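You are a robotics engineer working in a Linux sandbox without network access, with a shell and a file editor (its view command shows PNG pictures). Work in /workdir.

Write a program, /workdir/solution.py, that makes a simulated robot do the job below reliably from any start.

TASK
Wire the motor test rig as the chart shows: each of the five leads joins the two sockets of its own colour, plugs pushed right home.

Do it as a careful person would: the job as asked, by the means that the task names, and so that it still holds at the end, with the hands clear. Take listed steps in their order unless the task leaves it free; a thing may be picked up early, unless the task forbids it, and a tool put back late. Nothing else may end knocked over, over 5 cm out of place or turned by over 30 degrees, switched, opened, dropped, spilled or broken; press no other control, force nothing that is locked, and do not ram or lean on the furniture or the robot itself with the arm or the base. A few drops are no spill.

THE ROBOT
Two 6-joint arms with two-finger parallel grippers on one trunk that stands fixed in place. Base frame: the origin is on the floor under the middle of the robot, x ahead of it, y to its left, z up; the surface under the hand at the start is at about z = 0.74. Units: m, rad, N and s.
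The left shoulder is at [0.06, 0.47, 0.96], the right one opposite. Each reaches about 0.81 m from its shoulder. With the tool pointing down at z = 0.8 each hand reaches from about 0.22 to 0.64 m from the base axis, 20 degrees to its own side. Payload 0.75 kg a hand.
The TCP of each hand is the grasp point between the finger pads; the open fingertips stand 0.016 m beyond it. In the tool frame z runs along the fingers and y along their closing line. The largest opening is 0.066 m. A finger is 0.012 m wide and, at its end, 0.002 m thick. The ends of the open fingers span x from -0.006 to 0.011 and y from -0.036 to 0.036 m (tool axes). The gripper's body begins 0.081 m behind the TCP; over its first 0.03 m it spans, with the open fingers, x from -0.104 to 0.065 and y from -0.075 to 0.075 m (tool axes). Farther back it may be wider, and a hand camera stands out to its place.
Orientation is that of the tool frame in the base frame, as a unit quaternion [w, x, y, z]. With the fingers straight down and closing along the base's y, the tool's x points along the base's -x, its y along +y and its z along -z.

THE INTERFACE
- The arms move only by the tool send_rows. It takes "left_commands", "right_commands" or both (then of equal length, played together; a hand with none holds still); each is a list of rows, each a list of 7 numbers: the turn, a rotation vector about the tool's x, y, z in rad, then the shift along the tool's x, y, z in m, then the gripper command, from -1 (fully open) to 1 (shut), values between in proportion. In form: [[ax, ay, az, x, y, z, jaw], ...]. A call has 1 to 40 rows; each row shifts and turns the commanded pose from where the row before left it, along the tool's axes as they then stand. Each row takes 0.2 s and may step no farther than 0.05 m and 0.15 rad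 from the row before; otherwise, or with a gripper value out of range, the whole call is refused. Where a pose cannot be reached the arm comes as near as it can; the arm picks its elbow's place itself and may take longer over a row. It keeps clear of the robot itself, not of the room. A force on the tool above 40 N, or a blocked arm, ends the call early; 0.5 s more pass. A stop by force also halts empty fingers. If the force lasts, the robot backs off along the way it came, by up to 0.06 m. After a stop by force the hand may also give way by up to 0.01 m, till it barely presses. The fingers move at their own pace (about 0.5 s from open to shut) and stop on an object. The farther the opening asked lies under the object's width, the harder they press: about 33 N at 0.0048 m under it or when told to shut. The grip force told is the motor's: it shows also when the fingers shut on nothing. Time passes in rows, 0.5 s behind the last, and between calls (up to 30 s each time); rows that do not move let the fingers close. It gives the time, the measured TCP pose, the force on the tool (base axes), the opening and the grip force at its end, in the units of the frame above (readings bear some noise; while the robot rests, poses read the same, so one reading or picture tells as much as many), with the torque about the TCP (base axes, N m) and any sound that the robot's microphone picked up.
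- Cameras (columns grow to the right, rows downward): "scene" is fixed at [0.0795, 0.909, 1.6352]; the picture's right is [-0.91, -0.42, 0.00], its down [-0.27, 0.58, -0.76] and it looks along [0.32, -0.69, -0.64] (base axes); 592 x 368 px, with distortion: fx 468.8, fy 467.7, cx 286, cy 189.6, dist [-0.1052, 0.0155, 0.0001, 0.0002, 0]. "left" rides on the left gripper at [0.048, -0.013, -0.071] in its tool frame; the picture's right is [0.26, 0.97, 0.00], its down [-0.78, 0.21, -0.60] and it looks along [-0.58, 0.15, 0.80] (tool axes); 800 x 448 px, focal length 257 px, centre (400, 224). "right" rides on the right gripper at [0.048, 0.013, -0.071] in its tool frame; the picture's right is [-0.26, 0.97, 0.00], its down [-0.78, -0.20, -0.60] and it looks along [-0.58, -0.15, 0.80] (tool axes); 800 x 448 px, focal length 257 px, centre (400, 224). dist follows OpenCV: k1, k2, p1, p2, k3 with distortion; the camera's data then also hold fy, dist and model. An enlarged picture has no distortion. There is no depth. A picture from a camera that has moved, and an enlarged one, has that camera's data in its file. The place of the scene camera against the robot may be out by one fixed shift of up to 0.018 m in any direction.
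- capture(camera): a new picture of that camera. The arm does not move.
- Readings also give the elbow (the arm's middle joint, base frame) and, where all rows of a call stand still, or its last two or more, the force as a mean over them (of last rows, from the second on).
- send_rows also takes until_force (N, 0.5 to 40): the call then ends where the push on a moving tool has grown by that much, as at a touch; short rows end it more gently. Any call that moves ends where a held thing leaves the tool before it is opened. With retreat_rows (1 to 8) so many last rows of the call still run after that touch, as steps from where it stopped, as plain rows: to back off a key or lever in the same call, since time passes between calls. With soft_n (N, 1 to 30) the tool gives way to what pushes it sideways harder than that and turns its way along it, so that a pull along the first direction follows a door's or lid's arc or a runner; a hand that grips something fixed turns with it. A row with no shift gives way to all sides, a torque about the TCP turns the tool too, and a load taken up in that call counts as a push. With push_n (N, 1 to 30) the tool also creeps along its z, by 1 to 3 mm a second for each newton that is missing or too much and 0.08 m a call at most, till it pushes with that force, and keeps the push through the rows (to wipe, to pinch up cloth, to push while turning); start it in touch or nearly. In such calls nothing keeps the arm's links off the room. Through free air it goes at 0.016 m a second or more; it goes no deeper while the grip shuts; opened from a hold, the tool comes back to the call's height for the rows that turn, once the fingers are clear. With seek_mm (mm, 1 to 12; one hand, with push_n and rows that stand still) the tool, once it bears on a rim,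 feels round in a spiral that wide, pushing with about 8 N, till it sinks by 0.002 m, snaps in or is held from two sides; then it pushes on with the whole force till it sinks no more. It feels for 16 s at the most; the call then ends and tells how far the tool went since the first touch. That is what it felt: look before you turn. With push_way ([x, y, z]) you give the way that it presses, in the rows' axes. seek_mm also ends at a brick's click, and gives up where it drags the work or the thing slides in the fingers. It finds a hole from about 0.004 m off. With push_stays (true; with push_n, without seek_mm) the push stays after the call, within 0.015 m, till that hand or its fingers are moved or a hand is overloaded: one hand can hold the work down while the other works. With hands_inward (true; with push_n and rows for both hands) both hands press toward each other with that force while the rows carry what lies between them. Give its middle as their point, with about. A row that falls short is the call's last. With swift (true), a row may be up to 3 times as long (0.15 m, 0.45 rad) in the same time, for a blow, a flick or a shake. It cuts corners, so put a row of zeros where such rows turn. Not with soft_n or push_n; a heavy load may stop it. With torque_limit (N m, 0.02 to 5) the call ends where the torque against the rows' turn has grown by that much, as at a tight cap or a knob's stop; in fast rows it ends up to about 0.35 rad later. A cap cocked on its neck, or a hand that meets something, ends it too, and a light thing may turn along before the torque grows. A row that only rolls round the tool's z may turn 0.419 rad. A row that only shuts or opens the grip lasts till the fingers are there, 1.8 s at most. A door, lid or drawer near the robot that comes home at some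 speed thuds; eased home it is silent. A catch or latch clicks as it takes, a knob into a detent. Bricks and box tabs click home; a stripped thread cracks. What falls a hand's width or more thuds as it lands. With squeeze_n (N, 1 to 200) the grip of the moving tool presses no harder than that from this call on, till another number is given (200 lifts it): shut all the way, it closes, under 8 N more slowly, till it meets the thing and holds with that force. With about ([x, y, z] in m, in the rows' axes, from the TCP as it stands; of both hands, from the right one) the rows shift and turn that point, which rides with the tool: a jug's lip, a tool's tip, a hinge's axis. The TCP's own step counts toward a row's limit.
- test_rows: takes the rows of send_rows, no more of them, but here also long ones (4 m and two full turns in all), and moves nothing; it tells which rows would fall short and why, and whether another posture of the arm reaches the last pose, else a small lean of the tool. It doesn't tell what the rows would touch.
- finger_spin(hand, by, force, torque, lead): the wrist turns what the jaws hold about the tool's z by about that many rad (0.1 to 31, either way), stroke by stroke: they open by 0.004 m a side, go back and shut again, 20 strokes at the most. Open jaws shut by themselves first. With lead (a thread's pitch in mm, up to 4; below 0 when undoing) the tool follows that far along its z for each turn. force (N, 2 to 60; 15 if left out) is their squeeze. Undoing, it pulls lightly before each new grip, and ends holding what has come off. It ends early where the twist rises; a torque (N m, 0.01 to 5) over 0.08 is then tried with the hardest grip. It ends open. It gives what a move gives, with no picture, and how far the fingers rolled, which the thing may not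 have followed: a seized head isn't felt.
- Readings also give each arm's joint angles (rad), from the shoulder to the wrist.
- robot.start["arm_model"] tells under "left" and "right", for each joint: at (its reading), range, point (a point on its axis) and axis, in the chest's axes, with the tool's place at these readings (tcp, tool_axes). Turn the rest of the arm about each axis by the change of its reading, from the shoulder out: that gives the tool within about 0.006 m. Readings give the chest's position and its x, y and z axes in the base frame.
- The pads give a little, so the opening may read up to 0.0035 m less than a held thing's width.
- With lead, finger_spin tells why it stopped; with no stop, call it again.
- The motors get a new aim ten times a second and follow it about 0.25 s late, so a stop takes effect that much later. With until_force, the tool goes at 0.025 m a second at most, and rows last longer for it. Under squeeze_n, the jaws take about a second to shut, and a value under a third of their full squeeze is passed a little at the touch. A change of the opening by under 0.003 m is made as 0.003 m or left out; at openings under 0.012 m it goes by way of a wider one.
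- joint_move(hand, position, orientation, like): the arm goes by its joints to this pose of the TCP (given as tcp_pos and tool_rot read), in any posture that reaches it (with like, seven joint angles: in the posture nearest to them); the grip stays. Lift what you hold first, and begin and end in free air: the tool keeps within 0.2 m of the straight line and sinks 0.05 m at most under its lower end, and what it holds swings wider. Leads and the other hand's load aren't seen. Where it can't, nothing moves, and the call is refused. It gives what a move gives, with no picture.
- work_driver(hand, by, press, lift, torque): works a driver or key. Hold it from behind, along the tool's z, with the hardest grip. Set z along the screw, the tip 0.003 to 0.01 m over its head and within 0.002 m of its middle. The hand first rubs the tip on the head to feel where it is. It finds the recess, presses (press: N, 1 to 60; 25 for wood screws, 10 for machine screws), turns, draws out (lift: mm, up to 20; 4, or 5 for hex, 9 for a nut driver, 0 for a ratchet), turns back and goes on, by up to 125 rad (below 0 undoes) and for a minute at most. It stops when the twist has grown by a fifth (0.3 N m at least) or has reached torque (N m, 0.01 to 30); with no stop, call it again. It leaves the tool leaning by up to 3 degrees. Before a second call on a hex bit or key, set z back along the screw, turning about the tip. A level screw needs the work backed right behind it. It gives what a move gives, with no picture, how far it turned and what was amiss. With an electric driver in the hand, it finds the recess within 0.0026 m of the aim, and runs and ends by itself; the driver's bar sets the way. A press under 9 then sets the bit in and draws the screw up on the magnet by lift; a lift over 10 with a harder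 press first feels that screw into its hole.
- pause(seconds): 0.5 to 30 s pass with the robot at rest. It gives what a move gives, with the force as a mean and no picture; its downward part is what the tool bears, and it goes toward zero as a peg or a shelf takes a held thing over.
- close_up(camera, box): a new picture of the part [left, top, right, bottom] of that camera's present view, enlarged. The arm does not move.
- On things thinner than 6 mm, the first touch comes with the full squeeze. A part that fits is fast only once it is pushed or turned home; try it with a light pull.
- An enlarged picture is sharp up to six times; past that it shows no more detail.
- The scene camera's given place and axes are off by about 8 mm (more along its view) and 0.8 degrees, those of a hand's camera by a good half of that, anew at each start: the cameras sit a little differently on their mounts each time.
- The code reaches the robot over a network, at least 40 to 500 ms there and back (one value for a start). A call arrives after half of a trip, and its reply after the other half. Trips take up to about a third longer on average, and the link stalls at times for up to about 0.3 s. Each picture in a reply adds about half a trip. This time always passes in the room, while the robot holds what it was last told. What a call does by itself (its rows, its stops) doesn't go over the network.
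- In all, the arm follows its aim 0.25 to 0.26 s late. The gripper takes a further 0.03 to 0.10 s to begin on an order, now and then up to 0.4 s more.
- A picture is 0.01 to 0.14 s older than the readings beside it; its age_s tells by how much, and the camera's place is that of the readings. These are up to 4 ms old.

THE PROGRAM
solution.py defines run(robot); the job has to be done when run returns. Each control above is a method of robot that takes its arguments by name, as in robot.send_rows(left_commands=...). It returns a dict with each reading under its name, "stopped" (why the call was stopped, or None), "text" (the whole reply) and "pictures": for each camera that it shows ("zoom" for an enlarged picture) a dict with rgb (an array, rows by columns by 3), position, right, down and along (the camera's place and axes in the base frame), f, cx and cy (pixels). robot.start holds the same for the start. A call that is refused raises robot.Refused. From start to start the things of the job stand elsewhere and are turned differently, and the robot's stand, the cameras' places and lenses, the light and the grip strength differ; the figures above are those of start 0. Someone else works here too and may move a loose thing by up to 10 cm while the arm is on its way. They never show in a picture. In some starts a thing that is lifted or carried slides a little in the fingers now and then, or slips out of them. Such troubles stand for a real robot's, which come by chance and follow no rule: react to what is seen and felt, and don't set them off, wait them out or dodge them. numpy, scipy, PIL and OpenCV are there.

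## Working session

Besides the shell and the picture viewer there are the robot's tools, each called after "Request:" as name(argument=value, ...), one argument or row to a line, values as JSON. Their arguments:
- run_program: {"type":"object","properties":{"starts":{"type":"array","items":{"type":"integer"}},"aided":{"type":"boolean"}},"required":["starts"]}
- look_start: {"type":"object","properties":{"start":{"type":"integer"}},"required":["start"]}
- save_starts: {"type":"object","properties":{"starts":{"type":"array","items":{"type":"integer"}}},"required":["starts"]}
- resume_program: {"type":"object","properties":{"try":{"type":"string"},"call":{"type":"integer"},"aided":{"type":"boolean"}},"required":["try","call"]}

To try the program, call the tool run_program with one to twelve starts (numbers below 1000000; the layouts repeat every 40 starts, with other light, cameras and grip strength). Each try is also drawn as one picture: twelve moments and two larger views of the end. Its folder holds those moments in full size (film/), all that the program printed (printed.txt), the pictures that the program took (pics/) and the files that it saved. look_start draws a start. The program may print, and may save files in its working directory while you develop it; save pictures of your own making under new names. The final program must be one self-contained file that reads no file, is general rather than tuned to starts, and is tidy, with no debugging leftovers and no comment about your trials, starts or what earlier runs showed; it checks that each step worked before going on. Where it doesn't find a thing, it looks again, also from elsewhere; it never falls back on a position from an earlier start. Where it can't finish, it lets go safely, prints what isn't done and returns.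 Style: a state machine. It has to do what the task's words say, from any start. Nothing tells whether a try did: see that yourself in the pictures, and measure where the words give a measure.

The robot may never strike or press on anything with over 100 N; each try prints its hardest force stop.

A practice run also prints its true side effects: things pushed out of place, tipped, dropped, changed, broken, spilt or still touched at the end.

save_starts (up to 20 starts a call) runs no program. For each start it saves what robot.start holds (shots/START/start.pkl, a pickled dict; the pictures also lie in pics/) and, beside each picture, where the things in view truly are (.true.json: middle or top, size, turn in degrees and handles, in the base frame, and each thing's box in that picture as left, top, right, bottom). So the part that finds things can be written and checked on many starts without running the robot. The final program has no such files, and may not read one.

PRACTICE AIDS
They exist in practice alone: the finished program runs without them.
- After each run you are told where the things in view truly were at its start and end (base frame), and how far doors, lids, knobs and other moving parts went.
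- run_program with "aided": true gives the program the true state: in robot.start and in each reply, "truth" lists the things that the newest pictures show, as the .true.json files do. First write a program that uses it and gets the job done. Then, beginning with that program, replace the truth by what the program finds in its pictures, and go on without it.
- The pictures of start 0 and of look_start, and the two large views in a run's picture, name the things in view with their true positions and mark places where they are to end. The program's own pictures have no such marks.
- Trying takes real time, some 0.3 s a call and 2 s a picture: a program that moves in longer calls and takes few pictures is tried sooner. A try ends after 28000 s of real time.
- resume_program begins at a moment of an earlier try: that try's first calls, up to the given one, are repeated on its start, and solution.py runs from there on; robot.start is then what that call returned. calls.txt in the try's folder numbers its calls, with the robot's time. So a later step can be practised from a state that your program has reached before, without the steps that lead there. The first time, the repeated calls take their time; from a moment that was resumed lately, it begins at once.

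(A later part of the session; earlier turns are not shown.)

```bash
cd /workdir && ls && ls runs | tail -15 && wc -l src/*.py && cat src/80_job.py
```

```text
pics
runs
shots
solution.py
src
start0
tmp
018_start21
018_start8
018_start9
019_start13
019_start18
019_start20
019_start22
019_start23
019_start24
019_start25
019_start26
019_start29
019_start4
019_start5
019_start9
  159 src/00_head.py
  145 src/10_view.py
   59 src/15_fingers.py
  180 src/20_rig.py
  198 src/30_plug.py
   73 src/35_cord.py
  145 src/40_arm.py
  183 src/50_station.py
  170 src/60_plan.py
   96 src/70_bench.py
  511 src/80_job.py
    4 src/90_run.py
 1923 total


# ---------------------------------------------------------------- the job

CARRY_HEIGHT = SOCKET_HEIGHT + 0.048
HOME, MOST_PRESSES = 0.0012, 4
SIGHT_BIAS = np.array([0.0006, 0, -0.0005])
MISS_OFFSETS = np.array([[0, 0, 0], [0, 0, 0], [0, 0, 2], [0, 0, -2], [0, 2, 0], [0, -2, 0]]) / 1000
SPANS = {"blue": ("yellow", "green"), "red": ("black",)}
MOST_PICKS, MOST_TROUBLES = 60, 25
SIDES = np.array([0, 60, -60]) * DEG


# A way to go on with a plug. It is `cramped` if the hand has hardly room or reach for it, `tangled` if other
# leads would catch on it. With `relay` it is laid down on the way.
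Option = collections.namedtuple("Option", "cost cramped tangled plug k arm tilt relay")


class Job:
    """The state machine. Each state does one step, checks it, and gives the next state."""

    def __init__(self, robot):
        self.robot, self.station = robot, Station(robot)
        self.bench, self.planner = Bench(self.station), Planner(self.station)
        self.colour = self.arm = self.plug = self.tilt = self.relay = self.k = None
        self.held = self.roll = self.socket = self.bias = None
        self.picks = self.troubles = self.misses = self.pushes = self.checks = 0
        self.failures = {colour: np.zeros((len(HANDS), len(TILTS))) for colour in COLOURS}
        self.efforts, self.looks, self.presses = (collections.Counter() for _ in range(3))
        self.last_seen, self.unsure, self.proud, self.pinched = {}, set(), set(), []

    def run(self):
        state = self.survey
        while state:
            try:
                trace(state.__name__.upper(), level=1)
                state = state()
            except (Trouble, self.robot.Refused) as trouble:
                print(f"{state.__name__}: {trouble}")
                self.troubles += 1
                state = self.recover if state != self.finish else None

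    # ---- finding things

    def survey(self):
        for arm in self.station.arms.values():
            self.arm = arm
            if not self.station.survey(arm):
                raise Trouble("the rig isn't seen well")
        return self.scan

    def scan(self):
        for spot in self.bench.spots():
            if any(map(self.bench.missing, COLOURS)):
                self.bench.look_at(spot)
        trace("scan", [(p.colour, mm(p.middle[:2]), round(p.merit, 2), p.crowding.min().round(2)) for p in self.bench.plugs])
        return self.choose

    def search(self):
        """Look for a plug, first where one was last seen, and each time from another side."""
        trace("search", self.colour)
        near = self.last_seen.get(self.colour, self.station.rig[:3, 3])
        for spot in sorted(self.bench.spots(), key=lambda spot: np.linalg.norm(spot - near)):
            self.bench.look_at(spot, SIDES[self.efforts[self.colour] // 2 % len(SIDES)])
            if not self.bench.missing(self.colour):
                return self.choose
        self.efforts[self.colour] += 1
        self.plug = None
        return self.fetch

    # ---- choosing

    def choose(self):
        if self.picks > MOST_PICKS or self.troubles > MOST_TROUBLES:
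            return self.finish
        if self.unsure:
            return self.check
        options = sorted(map(self.option, self.bench.plugs), key=lambda option: option.cost)
        best = options[0] if options and options[0].cost < NEVER / 2 else None
        hopeful = [colour for colour in COLOURS if self.efforts[colour] < (3 if best else 8)]
        for self.colour in filter(self.bench.missing, hopeful):
            return self.search
        for option in options:
            hindrance = option.tangled if option is best else best and blocks(best.k, self.on_rig(option.plug))
            if option.plug.colour in hopeful and (option.cramped or hindrance):
                return self.adopt(option, self.fetch)
        if best:
            return self.adopt(best, self.take)
        self.checks += 1
        self.unsure = set(self.station.seated if self.checks == 1 else ())
        return self.check if self.unsure else self.finish

    def adopt(self, option, state):
        """Go on with an option, unless its plug has to be looked at again first."""
        *_, self.plug, self.k, self.arm, self.tilt, self.relay = option
        self.colour = self.plug.colour
        self.last_seen[self.colour] = self.plug.middle
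        if self.plug.fresh:
            return state
        self.bench.look_at(self.plug.middle)
        self.bench.forget(self.plug)
        return self.choose

    def on_rig(self, plug):
        return apply(inverse(self.station.rig), plug.middle)

    def target(self, plug):
        """The socket for a plug: of a lead's two, the left one goes to the left."""
        mates = [other.middle[1] for other in self.bench.loose(plug.colour) if other is not plug]
        leftmost = plug.middle[1] > mates[0] if mates else plug.frame[1, 0] > 0
        return self.station.open_sockets(plug.colour)[0 if leftmost else -1]

    def option(self, plug):
        """The best way to go on with a plug."""
        planner, k, failures = self.planner, self.target(plug), self.failures[plug.colour]
        picks, seats = planner.pick_costs(plug.frame), planner.seat_costs(k)
        relay = (picks + failures).min() + seats.min() + 5 < (picks + failures + seats).min()
        cost, arm, tilt = planner.hold(picks + failures + (seats.min() + 5 if relay else seats))
        tangled = planner.trapped(plug.middle, k) or plug.buried or failures.min() > 2
        cost += 5 * tangled + 10 * plug.crowding.min() + self.turn_cost(plug, k)
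        return Option(cost, picks.min() > 7, tangled, plug, k, arm, tilt, relay)

    def turn_cost(self, plug, k):
        """What it costs to seat this plug before the others. Those near the rig go first, a lead that is begun
        is finished, inner leads go before outer ones, and no other plug should get shut in."""
        last, depth = len(self.station.open_sockets(plug.colour)) == 1, -self.on_rig(plug)[0]
        cost = 4 * depth - 70 * max(0, 0.09 - depth) - 4 * last
        cost += (3 + 4 * last) * any(map(self.station.open_sockets, SPANS.get(plug.colour, ())))
        cost -= 2 * any(traps(colour, self.on_rig(plug), k) for colour in COLOURS)
        others = [other for other in self.bench.plugs if other is not plug]
        cost += 5 * any(blocks(k, self.on_rig(other)) for other in others)
        cost += 12 * any(self.hooks(m, other.middle, plug) for other in others for m in self.seated_later(other, plug))
        if last:
            return cost + 14 * any(traps(plug.colour, self.on_rig(other), self.target(other)) for other in others)
        return cost + 4 * any(self.hooks(k, self.far_end(plug), other) for other in others)

    def seated_later(self, plug, than):
        """The socket of a plug's mate, if that was seated after the mate of another, so that its cord lies on top."""
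        later = itertools.takewhile(lambda m: SOCKETS[m][0] != than.colour, reversed(self.station.seated))
        return [m for m in later if SOCKETS[m][0] == plug.colour]

    def mates(self, colour, plug):
        """The other plug of a lead, where it is known: a list of one (frame, socket) or none."""
        loose = [(other.frame, self.target(other)) for other in self.bench.loose(colour) if other is not plug]
        return (loose + [(self.station.socket(k), k) for k in self.station.seated if SOCKETS[k][0] == colour])[:1]

    def far_end(self, plug):
        mates = self.mates(plug.colour, plug)
        return apply(mates[0][0], TAIL_END) if mates else apply(plug.frame, -CORD * X)

    def hooks(self, k, end, plug):
        """Whether a cord from socket `k` to `end` lies over a plug's cord and across its way to its own socket."""
        ends = self.far_end(plug), self.station.socket(self.target(plug))[:3, 3]
        return SOCKETS[k][0] != plug.colour and all(crosses(self.station.socket(k)[:3, 3], end, plug.middle, to) for to in ends)

    def fail(self):
        """Make the hold that has just failed, and the like of it, dearer for this lead."""
        costs = self.failures[self.colour]
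        costs += 0.7
        costs[HANDS.index(self.arm.hand)] += 0.5 + 1.5 * (TILTS == self.tilt)

    # ---- drawing a plug out by its cord

    def plan_fetch(self):
        """Follow the cord from the chosen plug or, if that isn't found, from its mate: (arm, pinch, goal) or None."""
        station, bench, colour = self.station, self.bench, self.colour
        views = [bench.look_at(self.plug.middle)] if self.plug else []
        self.plug = self.plug and bench.near(self.plug, 0.025)
        mates = self.mates(colour, self.plug)
        if not self.plug and (not mates or not bench.missing(colour)):
            return None
        cord, seen, views = bench.cord(colour, self.plug.frame if self.plug else mates[0][0], views)
        if not self.plug:
            cord, seen = cord[::-1], seen[::-1]
            self.k = next(k for k in station.open_sockets(colour) if k != mates[0][1])
        lengths = CORD_STEP * np.arange(len(cord)) + 0.02
        ends = [(self.plug.middle if self.plug else cord[0], lengths, self.k)]
        ends += [(middle_of(mate), lengths[::-1], k) for mate, k in mates]
        usable = (ndimage.minimum_filter1d(seen, 3, mode="constant") > 0.5) & (cord[:, 2] < station.table + 0.012)
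        usable &= (np.arange(len(cord)) % 2 == self.efforts[colour] % 2) & (np.minimum(lengths, lengths[::-1]) > 0.035)
        costs = np.where(usable, 8 * lengths + 25 * clutter(views, colour, cord, 0.016), NEVER)
        costs += sum(3 * (np.linalg.norm(cord - point, axis=1) < 0.025) for point in self.pinched)
        return self.planner.fetch(cord, costs, ends, views)

    def fetch(self):
        """Pinch the cord of a plug that can't be taken where it lies, and draw it into the open."""
        station, above = self.station, self.planner.above
        self.efforts[self.colour] += 1
        self.failures[self.colour] *= 0.4
        trace("fetch", self.colour, self.plug and mm(self.plug.middle[:2]))
        plan = self.plan_fetch()
        if plan is None:
            return self.choose
        arm, pinch, goal = plan
        self.arm, arm.opening = arm, NARROW
        self.picks += 1
        self.pinched.append(apply(pinch, HEEL))
        station.travel(arm, above(pinch, HOVER))
        for height in (0.035, 0.022, 0.013, 0.006, 0.0005, -0.003):
            station.track(arm, above(pinch, height))
        station.grip(arm, 0)
        trace("  pinch", arm.hand, mm(pinch[:2, 3]), "heading", round(heading_of(pinch @ frame(rot(Y * np.pi))) / DEG), "tilt",
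              round(np.arccos(-pinch[2, 2]) / DEG), "off", mm((arm.pose - pinch)[:3, 3]), "w", arm.width, "to", mm(goal[:2, 3]))
        if arm.width < 0.0115:
            corner = shifted(pinch, (goal - pinch)[0, 3] * X)
            station.move(arm, above(pinch, 0.035), shifted(corner, 0.045 * Z), shifted(goal, 0.045 * Z), step=0.015)
            station.move(arm, shifted(goal, 0.012 * Z), step=0.015)
            trace("  drawn w", arm.width)
            self.bench.plugs = [plug for plug in self.bench.plugs if plug.colour != self.colour]
            self.last_seen[self.colour] = (pinch[:3, 3] + goal[:3, 3]) / 2
        return self.let_go

    # ---- taking a plug

    def holding(self):
        return self.arm.opening == 0 and self.arm.width > 0.006

    def find_again(self):
        """Look closely at the chosen plug. False if it no longer lies there."""
        old = self.plug
        self.bench.disturb()
        self.bench.read(self.station.look(self.arm, old.middle, 0.04), old.middle, 0.05)
        self.bench.forget(old)
        self.plug = self.bench.near(old, 0.012)
        return self.plug and gap(self.plug.frame, old.frame)[1] < 0.25

    def take(self):
        station, arm = self.station, self.arm
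        self.picks += 1
        roll = self.planner.pick(arm, self.plug.frame, self.tilt)[1]
        trace("take", self.colour, mm(self.plug.middle[:2]), round(heading_of(self.plug.frame) / DEG), "->", self.k,
              arm.hand, round(self.tilt / DEG), round(roll / DEG), "relay" * int(self.relay), self.plug.crowding.round(2))

        def over(height, back=BACKS[0]):
            return self.planner.above(self.bench.flat(self.plug.frame) @ grip_on(self.tilt, roll, back), height)

        arm.opening = NARROW
        station.travel(arm, over(HOVER))
        station.track(arm, over(0.035), rest=2)
        if not self.find_again():
            trace("gone")
            self.fail()
            return self.choose
        if self.plug.buried and self.efforts[self.colour] < 3:
            trace("buried")
            return self.choose
        order = np.roll(np.arange(len(BACKS)), int(self.failures[self.colour].min() / 0.69))
        back = BACKS[np.argmin(self.plug.crowding + 0.02 * order)]
        for height in (0.022, 0.013, 0.006):
            station.track(arm, over(height, back))
        station.track(arm, over(-0.002, back), learn=0)
        down = (arm.pose - over(0, back))[:3, 3]
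        station.grip(arm, 0)
        self.held = inverse(grip_on(self.tilt, 0, back))
        off = (inverse(arm.pose @ self.held) @ self.bench.flat(self.plug.frame))[:3, 3]
        self.held = self.held @ frame(p=np.clip(off * [1, 0, 1], -0.004, 0.004))
        trace("  grip", round(back * 1000), self.plug.crowding.round(2), "off", mm(down), "w", arm.width)
        if not 0.008 < arm.width < 0.0115:
            self.fail()
            return self.let_go
        self.bench.forget(self.plug)
        self.misses, self.pushes, self.bias = 0, 0, SIGHT_BIAS
        return self.lift

    def tell_held(self, nominal):
        D = inverse(nominal) @ self.held
        return "held %s pitch %.0f" % (mm(D[:3, 3]), np.arcsin(D[2, 0]) / DEG)

    def let_go(self):
        """Open the fingers a little and draw the hand up."""
        self.station.grip(self.arm, NARROW + 0.003)
        self.station.move(self.arm, shifted(self.arm.pose, 0.012 * Z), self.planner.above(self.arm.pose, 0.07))
        self.bench.disturb()
        return self.choose

    def lift(self):
        station, arm = self.station, self.arm
        self.bench.disturb()
        above = raised(arm.pose, station.table + CARRY_HEIGHT)
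        away = min(0, station.rig[0, 3] - 0.085 - above[0, 3])
        toward = np.clip(station.socket(self.k)[1, 3] - above[1, 3], away, -away)
        station.move(arm, self.planner.above(arm.pose, 0.055), shifted(above, [away, toward, 0]), step=0.02)
        if not self.holding():
            raise Trouble("the plug slipped out")
        return self.lay_down if self.relay else self.carry

    def lowered(self, pose):
        """This pose, so low that the fingers or the held plug nearly touch the bench."""
        points = np.vstack([apply(self.held, np.vstack(PARTS))] + finger_solids(NARROW))
        return shifted(pose, (self.station.table + 0.003 - apply(pose, points)[:, 2].min()) * Z)

    def lower(self):
        goal = self.lowered(self.arm.pose)
        self.station.move(self.arm, shifted(goal, 0.025 * Z), step=0.02)
        for height in (0.012, 0.004, 0):
            self.station.track(self.arm, shifted(goal, height * Z))

    def lay_down(self):
        """Put the plug where it can be taken well, by this hand or the other."""
        station, arm = self.station, self.arm
        place = self.planner.resting_place(arm, self.k, [plug.frame for plug in self.bench.plugs])
        if place is not None:
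            trace("lay", mm(middle_of(place)[:2]), round(heading_of(place) / DEG))
            height = station.table + CARRY_HEIGHT
            station.move(arm, raised(arm.pose, height), raised(place @ grip_on(TILTS[0], 0), height), step=0.02)
        self.lower()
        self.bench.note(Lying(self.colour, arm.pose @ self.held))
        return self.let_go

    # ---- plugging it in

    def aim(self, depth, aside=0 * X, turn=0 * X):
        """The tool's pose with the pin's tip so deep in the socket."""
        plug = frame(rot(X * self.roll), (depth - PIN_LENGTH) * X + aside - self.bias)
        return self.socket @ frame(rot(turn)) @ plug @ inverse(self.held)

    def tip(self):
        return apply(inverse(self.socket) @ self.arm.pose @ self.held, PIN_LENGTH * X) + self.bias

    def bear(self, depth, aside, force, sways=np.zeros((1, 6))):
        """Push along the socket. Each of the `sways` turns the plug about the mouth and adds a force."""
        R, mouth = self.socket[:3, :3], self.socket[:3, 3]
        self.station.steer(self.arm, [self.arm.leading(self.aim(depth, aside, sway[:3]), R @ (force * X + sway[3:]), mouth)
                                      for sway in sways], 1)

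    def carry(self):
        station, arm = self.station, self.arm
        cost, self.roll = self.planner.seat(arm, self.k, self.held)
        if cost > 15 or self.misses >= len(MISS_OFFSETS):
            self.fail()
            return self.lay_down
        self.socket = station.socket(self.k)
        start = self.aim(-0.05)
        if gap(arm.pose, start)[0] > 0.035:
            height = station.table + CARRY_HEIGHT
            station.move(arm, raised(arm.pose, height), raised(start, height), step=0.02)
        station.move(arm, start, self.aim(-0.033), step=0.015)
        return self.line_up

    def line_up(self):
        """Short of the socket, see where it is and how the plug sits in the fingers."""
        station, arm, before = self.station, self.arm, self.held
        station.track(arm, self.aim(-0.025))
        station.track(arm, self.aim(-0.019), rest=3)
        if not self.holding():
            raise Trouble("the plug slipped out")
        self.socket = station.sight_rig(arm) @ frame(p=SOCKET_POINTS[self.k])
        view = station.look(arm, apply(arm.pose @ before, -0.01 * X), 0.032)
        held, share = held_plug(view, self.colour, arm.pose, before)
        if share > 0.45:
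            self.held = held
        trace("  line", self.tell_held(before), round(share, 2), "roll", round(self.roll / DEG), "tip", mm(self.tip()))
        if share <= 0.45 and self.efforts[self.colour] < 3:
            self.misses += 2
            return self.back_off
        if np.linalg.norm(self.tip() + 0.019 * X) > 0.008 or gap(before, self.held)[1] > 0.12:
            return self.back_off
        return self.enter

    def back_off(self):
        self.misses += 1
        self.station.move(self.arm, self.arm.pose @ frame(p=-0.03 * self.held[:3, 0]), step=0.01)
        return self.carry

    def enter(self):
        """Lead the pin into the hole with a light push."""
        station, arm, aside = self.station, self.arm, MISS_OFFSETS[self.misses]
        for depth in (-0.012, -0.007, -0.004, -0.003, -0.0025):
            station.track(arm, self.aim(depth, aside))
            if depth > -0.005 and np.linalg.norm((self.tip() - aside)[1:]) < 0.001:
                break
        tips = [self.tip()]
        for depth, force in ((0, 0), (0.002, 1), (0.003, 4), (0.004, 7), (0.004, 9)):
            self.bear(depth, aside, force)
            tips.append(self.tip())
            if self.tip()[0] > 0.003:
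                trace("  in", " |".join(map(mm, tips)))
                return self.push
        trace("  MISS", " |".join(map(mm, tips)))
        ray = unit(self.tip() - apply(inverse(self.socket), (arm.pose @ arm.camera)[:3, 3]))
        self.bias = self.bias - np.clip(self.tip()[0], -0.003, 0.003) * ray / max(ray[0], 0.5)
        self.bear(0, aside, 0)
        return self.back_off

    def push(self):
        """Push straight on, harder and harder, till the plug snaps home; where it binds, rock it."""
        station, arm = self.station, self.arm
        aside, station.heard, steps = self.tip() * [0, 1, 1], "", []
        self.pushes += 1
        wave = np.array([0.6, 1, 1, 0, -1, -1, -1, 0, 0.5, 0])[:, None]
        rocks = [(20, wave * way, n) for n, way in zip("pyYZ", np.diag([0, 0.05, 0.05, 0, 6, 6])[[1, 2, 4, 5]])]
        rocks = rocks[self.k % 4:] + rocks[:self.k % 4]
        try:
            for force, sways, name in [(force, np.zeros((1, 6)), "") for force in (7, 11, 14, 17, 20)] + rocks:
                if name and name == rocks[0][2]:
                    peek(station, arm)
                most = min(force, most + (32 - np.linalg.norm(arm.force)) / 2) if force > 11 else force
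                self.bear(self.tip()[0] + 0.001, aside, most, sways)
                steps.append("%s%.1f/%.0f" % (name, self.tip()[0] * 1000, np.linalg.norm(arm.force)))
                if "snap" in station.heard or self.tip()[0] > PIN_LENGTH + 0.006:
                    break
            if "snap" in station.heard:
                self.bear(self.tip()[0] + 0.001, aside, most)
                steps.append("on%.1f/%.0f" % (self.tip()[0] * 1000, np.linalg.norm(arm.force)))
            self.bear(self.tip()[0], aside, 0)
        except Trouble as trouble:
            print(f"push: {trouble}")
        trace("  push", *steps, station.heard or "NO SNAP", mm(self.tip()))
        if "snap" in station.heard or not self.holding() or self.tip()[0] > 0.014:
            return self.release
        if self.tip()[0] < 0.007 and self.k not in station.seated:
            return self.back_off
        return self.regrip if self.pushes < 3 else self.release

    def regrip(self):
        """Let a half-way plug straighten itself in its socket, and take it again."""
        self.station.grip(self.arm, NARROW)
        self.station.track(self.arm, self.aim(self.tip()[0] - 0.001), learn=0)
        self.station.grip(self.arm, 0)
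        return self.push if self.holding() else self.release

    def release(self):
        station, arm = self.station, self.arm
        station.seated += [self.k] * (self.k not in station.seated)
        self.unsure, self.checks = self.unsure | {self.k}, 0
        station.grip(arm, NARROW + 0.003)
        station.move(arm, arm.pose @ frame(p=-0.06 * Z), step=0.015, rest=3)
        return self.judge(arm, self.k)

    def judge(self, arm, k):
        """See whether a socket has its plug right home, and give the state that follows from it."""
        station, colour = self.station, SOCKETS[k][0]
        out, clear = station.inspect(arm, k)
        self.looks[k] += 1
        if not clear and self.looks[k] < len(SIDES):
            return self.check
        self.unsure.discard(k)
        self.proud.discard(k)
        self.colour, self.looks[k] = colour, 0
        if out is None:
            station.seated.remove(k)
            self.failures[colour] += 0.7
            self.last_seen[colour] = station.socket(k)[:3, 3]
        elif out > HOME:
            self.proud.add(k)
            if self.presses[k] < MOST_PRESSES:
                self.k, self.plug = k, Lying(colour, station.socket(k) @ frame(p=-out * X))
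                return self.take_in_socket
        else:
            self.failures[colour] *= 0
            self.efforts[colour] = 0
        return self.choose

    def take_in_socket(self):
        """Grip a plug that sticks in its socket short of home."""
        station = self.station
        self.picks, self.pushes = self.picks + 1, 0
        self.presses[self.k] += 1
        self.unsure.add(self.k)
        trace("press", self.k)
        _, arm, self.tilt = self.planner.hold(self.planner.seat_costs(self.k) + self.failures[self.colour])
        self.arm, self.held = arm, inverse(grip_on(self.tilt, 0, BACKS[1]))
        self.fail()
        self.roll, self.socket, self.bias = self.planner.seat(arm, self.k, self.held)[1], station.socket(self.k), 0 * X
        depth = apply(inverse(self.socket) @ self.plug.frame, PIN_LENGTH * X)[0]
        arm.opening = NARROW + 0.003
        station.travel(arm, self.aim(depth - 0.025, 0.04 * Z))
        for step in (0.6, 0.35, 0.15, 0):
            station.track(arm, self.aim(depth - 0.025 * step, 0.04 * step * Z))
        station.grip(arm, 0)
        return self.push if self.holding() else self.release

    def check(self):
        """Look at the sockets that aren't known to be right."""
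        k = max(sorted(self.unsure), key=self.looks.__getitem__)
        self.arm = self.station.view_from_above(apply(self.station.socket(k), -0.02 * X), 0.16, SIDES[self.looks[k]])
        return self.judge(self.arm, k)

    # ---- when things go wrong, and the end

    def recover(self):
        """Let go of the plug where it does no harm, and bring the arms back to their parking places."""
        station, arm = self.station, self.arm
        if self.troubles > MOST_TROUBLES + 3:
            return self.finish
        self.bench.disturb()
        if self.colour:
            self.fail()
        if arm.opening == 0:
            self.last_seen[self.colour] = arm.pose[:3, 3]
            try:
                if self.holding() and arm.pose[0, 3] < station.rig[0, 3] - 0.04:
                    self.lower()
            finally:
                station.grip(arm, NARROW + 0.003)
        for arm in station.arms.values():
            if gap(arm.pose, park_pose(arm))[0] > 0.05:
                station.move(arm, raised(arm.pose, TRAVEL_HEIGHT), step=0.02)
                station.reset(arm)
        return self.choose if self.picks else self.survey

    def finish(self):
        for k, (colour, label, _) in enumerate(SOCKETS):
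            if k not in self.station.seated:
                print(f"not done: socket {k + 1} from the left ({colour}, {label}) has no plug")
            elif k in self.proud | self.unsure:
                print(f"not done: the plug in socket {k + 1} from the left ({colour}, {label}) isn't seen to be right home")
        for arm in self.station.arms.values():
            arm.opening = max(arm.opening, NARROW)
            self.station.park(arm)
        trace("END", sorted(self.station.seated), "picks", self.picks, "troubles", self.troubles)
```

```bash
cd /workdir && python3 tmp/ev.py '019_*' | cut -c1-900
```

```text
== 019_start13 
  55 take black 453.4 211.7 91 -> 1 left 17 -8; grip 19 off -1.6 0.9 0.1 w 0.0099; 63 STOP stopped in row 7 (left hand): the held thing left the tool; the commanded pose is now the 
   s bla1 gre8 yel5 s red0 bla2 yel7 Fred s gre6 Fred s red3 blu9 s blu4 
  510 END picks 13 troubles 1
== 019_start18 yel7 gre6 red0 yel5 blu4 gre8 Fbla s Fbla s s 
  335 fetch blue None; fetch cost 0.7 least 0.7 12; pinch right 225.6 -93.0 heading -163 tilt 15 off -0.9 -1.1 -4.5 w 0.0 to 285.7 -52.0; drawn w 0.0
   s Fblu? bla1 bla2 Fred s red3 s 
  534 take blue 274.9 -204.2 -172 -> 9 right 17 0; grip 19 off -1.1 -1.5 -1.1 w 0.0097; line; line; line; line; line; line; lay 348.3 -188.7 -46
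  591 take blue 348.8 -199.1 -43 -> 9 right 22 0; grip 23 off -1.8 -1.2 -0.5 w 0.01; line; line; MISS; line; MISS; line; MISS; line; MISS; line; MISS; lay 348.3 -188.8 -46
  701 take blue 351.1 -201.9 -49 -> 9 right 27 0; grip 16 off -0.1 -1.5 -0.2 w 0.01; 709 STOP  stopped in row 6 (right hand): the force on the tool passed its limit at 40 N (the readin
   s 
  719 take blue 363.0 -210.7 139 -> 9 right 12 0; gone
   s 
  724 take blue 362.9 -210.8 139 -> 9 right 32 0; gone
   s 
  729 take blue 363.2 -210.6 139 -> 9 right 22 0; gone
   s 
  734 take blue 363.2 -210.7 139 -> 9 right 17 0; gone
   s 
  739 take blue 363.1 -210.7 139 -> 9 right 27 0; gone
   s 
  744 take blue 363.1 -210.5 139 -> 9 right 12 0; grip 19 off -0.3 -0.9 0.7 w 0.0097; line(p-13 0.56 tip -13.4,-0.9,-3.7); line; in; push
  816 END picks 23 troubles 1
== 019_start20 s Fbla? s yel5 gre6 gre8 bla1 red0 Fbla s bla2 
  349 take red 313.9 86.7 -101 -> 3 left 17 0; grip 19 off 0.2 1.4 -2.1 w 0.0097; line; MISS; line; in; push
  398 fetch yellow 413.4 -111.6; fetch cost 3.3 least 2.7 19; pinch right 371.4 -33.3 heading 102 tilt 28 off -0.7 0.4 -0.2 w 0.0019 to 307.3 109.0; 410 STOP stopped in row 14 (right hand): the held thing left the tool; the commanded pose is now th
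   Fyel s yel7 
  475 take blue 282.5 138.3 88 -> 4 left 22 0; grip 19 off -1.0 -0.3 -2.5 w 0.0097; line; in; push; 506 socket 1.0 0.92 1.3 0; press 4; NOSNAP(25.0)
   blu9 
  591 END picks 15 troubles 1
== 019_start22 Fbla s yel7 gre8 bla2 red3 blu9 s s Fgre s gre6 blu4 
  361 take yellow 388.5 160.2 84 -> 5 left 22 0; buried
  366 take yellow 388.6 160.3 84 -> 5 left 22 0; buried
  371 take yellow 388.3 160.2 84 -> 5 left 22 0; buried
  376 take yellow 388.7 160.7 84 -> 5 left 22 0; buried
  381 take yellow 388.4 160.4 84 -> 5 left 22 0; buried
  386 take yellow 388.3 160.4 84 -> 5 left 22 0; buried
  391 take yellow 388.3 160.3 84 -> 5 left 22 0; buried
  396 take yellow 388.3 160.4 84 -> 5 left 22 0; buried
  401 take yellow 388.3 160.4 84 -> 5 left 22 0; buried
  406 take yellow 388.5 160.3 84 -> 5 left 22 0; buried
  411 take yellow 388.4 160.4 84 -> 5 left 22 0; buried
  416 take yellow 388.5 160.7 84 -> 5 left 22 0; buried
  421 take yellow 388.2 160.5 83 -> 5 left 22 0; buried
  426 take yellow 388.3 160.4 84 -> 5 left 22 0; buried
  431 take yellow 388.4 160.3 84 -> 5 left 22 0; buried
  436 take yellow 388.4 160.5 84 -> 5 left 22 0; buried
  441 take yellow 388.5 160.5 84 -> 5 left 22 0; buried
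  446 take yellow 388.5 160.4 84 -> 5 left 22 0; buried
  451 take yellow 388.5 160.4 84 -> 5 left 22 0; buried
  456 take yellow 388.3 160.5 84 -> 5 left 22 0; buried
  461 take yellow 388.5 160.3 84 -> 5 left 22 0; buried
  466 take yellow 388.5 160.5 84 -> 5 left 22 0; buried
  471 take yellow 388.5 160.3 84 -> 5 left 22 0; buried
  476 take yellow 388.3 160.4 83 -> 5 left 22 0; buried
  481 take yellow 388.4 160.7 84 -> 5 left 22 0; buried
  486 take yellow 388.5 160.4 83 -> 5 left 22 0; buried
  491 take yellow 388.3 160.5 84 -> 5 left 22 0; buried
  496 take yellow 388.4 160.6 84 -> 5 left 22 0; buried
  501 take yellow 388.5 160.6 84 -> 5 left 22 0; buried
  506 take yellow 388.6 160.5 84 -> 5 left 22 0; buried
  511 take yellow 388.3 160.4 84 -> 5 left 22 0; buried
  516 take yellow 388.3 160.5 84 -> 5 left 22 0; buried
  521 take yellow 388.3 160.5 83 -> 5 left 22 0; buried
  526 take yellow 388.3 160.3 84 -> 5 left 22 0; buried
  531 take yellow 388.5 160.5 84 -> 5 left 22 0; buried
  536 take yellow 388.4 160.4 84 -> 5 left 22 0; buried
  541 take yellow 388.6 160.3 84 -> 5 left 22 0; buried
  546 take yellow 388.4 160.5 84 -> 5 left 22 0; buried
  551 take yellow 388.6 160.1 84 -> 5 left 22 0; buried
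  556 take yellow 388.3 160.4 84 -> 5 left 22 0; buried
  561 take yellow 388.4 160.4 84 -> 5 left 22 0; buried
  566 take yellow 388.5 160.5 84 -> 5 left 22 0; buried
  571 take yellow 388.6 160.6 84 -> 5 left 22 0; buried
  576 take yellow 388.3 160.7 84 -> 5 left 22 0; buried
  581 take yellow 388.4 160.5 84 -> 5 left 22 0; buried
  586 take yellow 388.5 160.6 84 -> 5 left 22 0; buried
  591 take yellow 388.4 160.3 84 -> 5 left 22 0; buried
  596 take yellow 388.5 160.4 84 -> 5 left 22 0; buried
  601 take yellow 388.5 160.8 84 -> 5 left 22 0; buried
  606 take yellow 388.3 160.2 84 -> 5 left 22 0; buried
  611 take yellow 388.2 160.4 84 -> 5 left 22 0; buried
  616 take yellow 388.5 160.3 84 -> 5 left 22 0; buried
  620 END picks 61 troubles 0
== 019_start23 red0 bla1 yel7 
  159 take green 348.7 -116.1 -81 -> 8 right 17 0; grip 19 off 0.6 -0.6 -0.9 w 0.0098; line; MISS; line; MISS; line; in; push
   blu9 Fred s yel5 s 
  324 take green 303.7 41.0 100 -> 6 right 22 0; grip 19 off -2.2 -2.2 -0.9 w 0.0097; line; MISS; line; in; push
   Fbla s bla2 Fred s red3 blu4 
  549 END picks 13 troubles 0
== 019_start24 bla1 yel7 gre8 s Fblu s 
  221 fetch blue None; fetch cost 2.1 least 2.1 16; pinch right 246.0 -65.7 heading 151 tilt 15 off -0.8 -2.0 -4.7 w 0.0 to 355.5 -242.1; drawn w 0.0
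   red0 
  276 take black 535.9 -16.8 -59 -> 2 left 32 24; gone
   s 
  281 take black 535.5 -16.2 -58 -> 2 left 32 24; gone
   s 
  286 take black 535.5 -16.3 -58 -> 2 left 27 24; gone
   s blu9 s 
  356 fetch blue None; fetch cost 0.9 least 0.9 16; pinch right 247.5 -131.1 heading 159 tilt 15 off -0.3 -1.0 -2.9 w 0.0 to 295.1 -212.7; drawn w 0.0
   s 
  406 fetch blue None; fetch cost 0.8 least 0.8 15; pinch right 236.7 -238.8 heading -171 tilt 15 off -0.2 -0.9 -4.2 w 0.0 to 294.8 -305.2; drawn w 0.0
   red3 Fyel s Fbla s Fgre s gre6 yel5 Fbla s Fbla s bla2 s Fblu? s blu4 
  797 END picks 23 troubles 0
== 019_start25 bla1 yel5 bla2 yel7 gre8 gre6 red3 red0 blu9 blu4 
  426 END picks 10 troubles 0
== 019_start26 s Fyel? s bla1 yel7 gre6 
  238 take red 349.4 235.5 96 -> 0 left 22 0; grip 19 off -1.8 -0.1 -0.5 w 0.0099; line; MISS; line; MISS; line; in; push
   red3 
  343 take blue 279.1 205.4 84 -> 4 left 22 0; grip 19 off -1.1 0.7 -0.7 w 0.0099; line; MISS; line; in; push
   yel5 gre8 Fbla s Fblu s 
  513 take blue 236.1 71.6 -151 -> 9 left 22 0 relay; grip 19 off -0.8 1.1 -0.5 w 0.0099; lay 297.1 -23.3 -45
   bla2 blu9 
  629 END picks 14 troubles 0
== 019_start29 
  60 take red 511.0 67.5 -77 -> 3 left 17 8; grip 19 off 2.0 -2.0 0.7 w 0.0098; line; MISS; line; in; push
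  115 take yellow 472.5 215.7 86 -> 5 left 22 -8; grip 16 off 0.1 -0.1 1.4 w 0.0098; line; in; 143 STOP  stopped in row 6 (left hand): the force on the tool passed its limit at 40 N (the reading; NOSNAP(12.9); push
   bla1 gre6 bla2 s Fred s 
  282 fetch red 345.2 270.6; fetch cost 2.5 least 0.8 21; pinch left 420.6 213.9 heading -87 tilt 15 off 1.9 -0.3 -2.3 w 0.0017 to 415.5 79.8
  304 take yellow 441.9 -122.6 -62 -> 7 right 22 8; grip 19 off 0.3 -1.7 -0.5 w 0.0103; line; in; 332 STOP  stopped in row 2 (right hand): the force on the tool passed its limit at 40 N (the readin; push
   Fred 
  358 take green 336.8 238.4 136 -> 8 left 12 16 relay; grip 19 off -1.3 1.4 0.0 w 0.0101; lay 355.9 69.8 46
  376 take green 349.7 78.6 84 -> 8 right 27 0; grip 19 off -1.1 -1.2 -0.7 w 0.0098; line; line; line; line; line; line; lay 434.9 -77.9 1
  432 fetch green 445.0 -48.0; fetch cost 500.0 least 1000.0 0
  441 fetch green 444.9 -48.6; fetch cost 500.0 least 1000.0 0
  451 fetch green 444.9 -48.5; fetch cost 500.0 least 1000.0 0
   gre8 
  500 take blue 306.8 337.8 72 -> 4 left 22 0; grip 19 off -0.7 0.8 -0.9 w 0.0098; line(p0 0.58 tip -17.4,-0.9,-0.7); in; push; 536 socket 0.64 0.69 0.7 -2
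  541 take blue 267.7 -15.8 -113 -> 9 right 17 -16; grip 19 off 1.2 1.7 0.1 w 0.0101; line; MISS; line; in; push
  595 take red 437.1 224.1 155 -> 0 left 12 -16; grip 19 off -0.1 -0.4 0.5 w 0.0103; line(p-17 0.6 tip -23.8,-2.6,-3.1); line; in; push; 659 socket 0.7 0.41 6.6 -4
  673 END picks 15 troubles 2
== 019_start4 yel5 bla2 gre6 bla1 red0 s Fred? s red3 blu4 yel7 Fgre s gre8 Fblu s blu9 
  525 END picks 13 troubles 0
== 019_start5 yel7 gre6 s Fbla? s yel5 gre8 
  256 take black 328.9 335.3 71 -> 1 left 22 0; grip 19 off -1.4 0.2 -0.1 w 0.0097; line; MISS; line; MISS; line; in; push
   bla2 red0 red3 blu9 blu4 
  519 END picks 11 troubles 0
== 019_start9 gre6 yel5 bla1 Fred s s Fred? 
  245 take yellow 390.4 -287.9 -53 -> 7 right 22 0; grip 19 off -0.4 -1.6 -0.1 w 0.0096; line(p22 0.76 tip -20.9,1.9,10.0); line; MISS; line; in; 293 STOP  stopped in row 3 (right hand): the force on the tool passed its limit at 40 N (the readin; NOSNAP(8.0); NOSNAP(6.4); line; MISS; lay 387.0 -282.1 -46
   yel7 gre8 bla2 
  436 take blue 246.8 140.2 94 -> 4 right 22 0; grip 19 off 0.4 2.1 9.9 w 0.0
   blu4 blu9 red3 s 
  570 take red 321.9 179.5 90 -> 0 left 22 0; grip 19 off -0.8 0.8 -0.5 w 0.0102; line(p9 0.93 tip -22.0,-0.8,5.3); line; in; push
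  641 END picks 14 troubles 0
```

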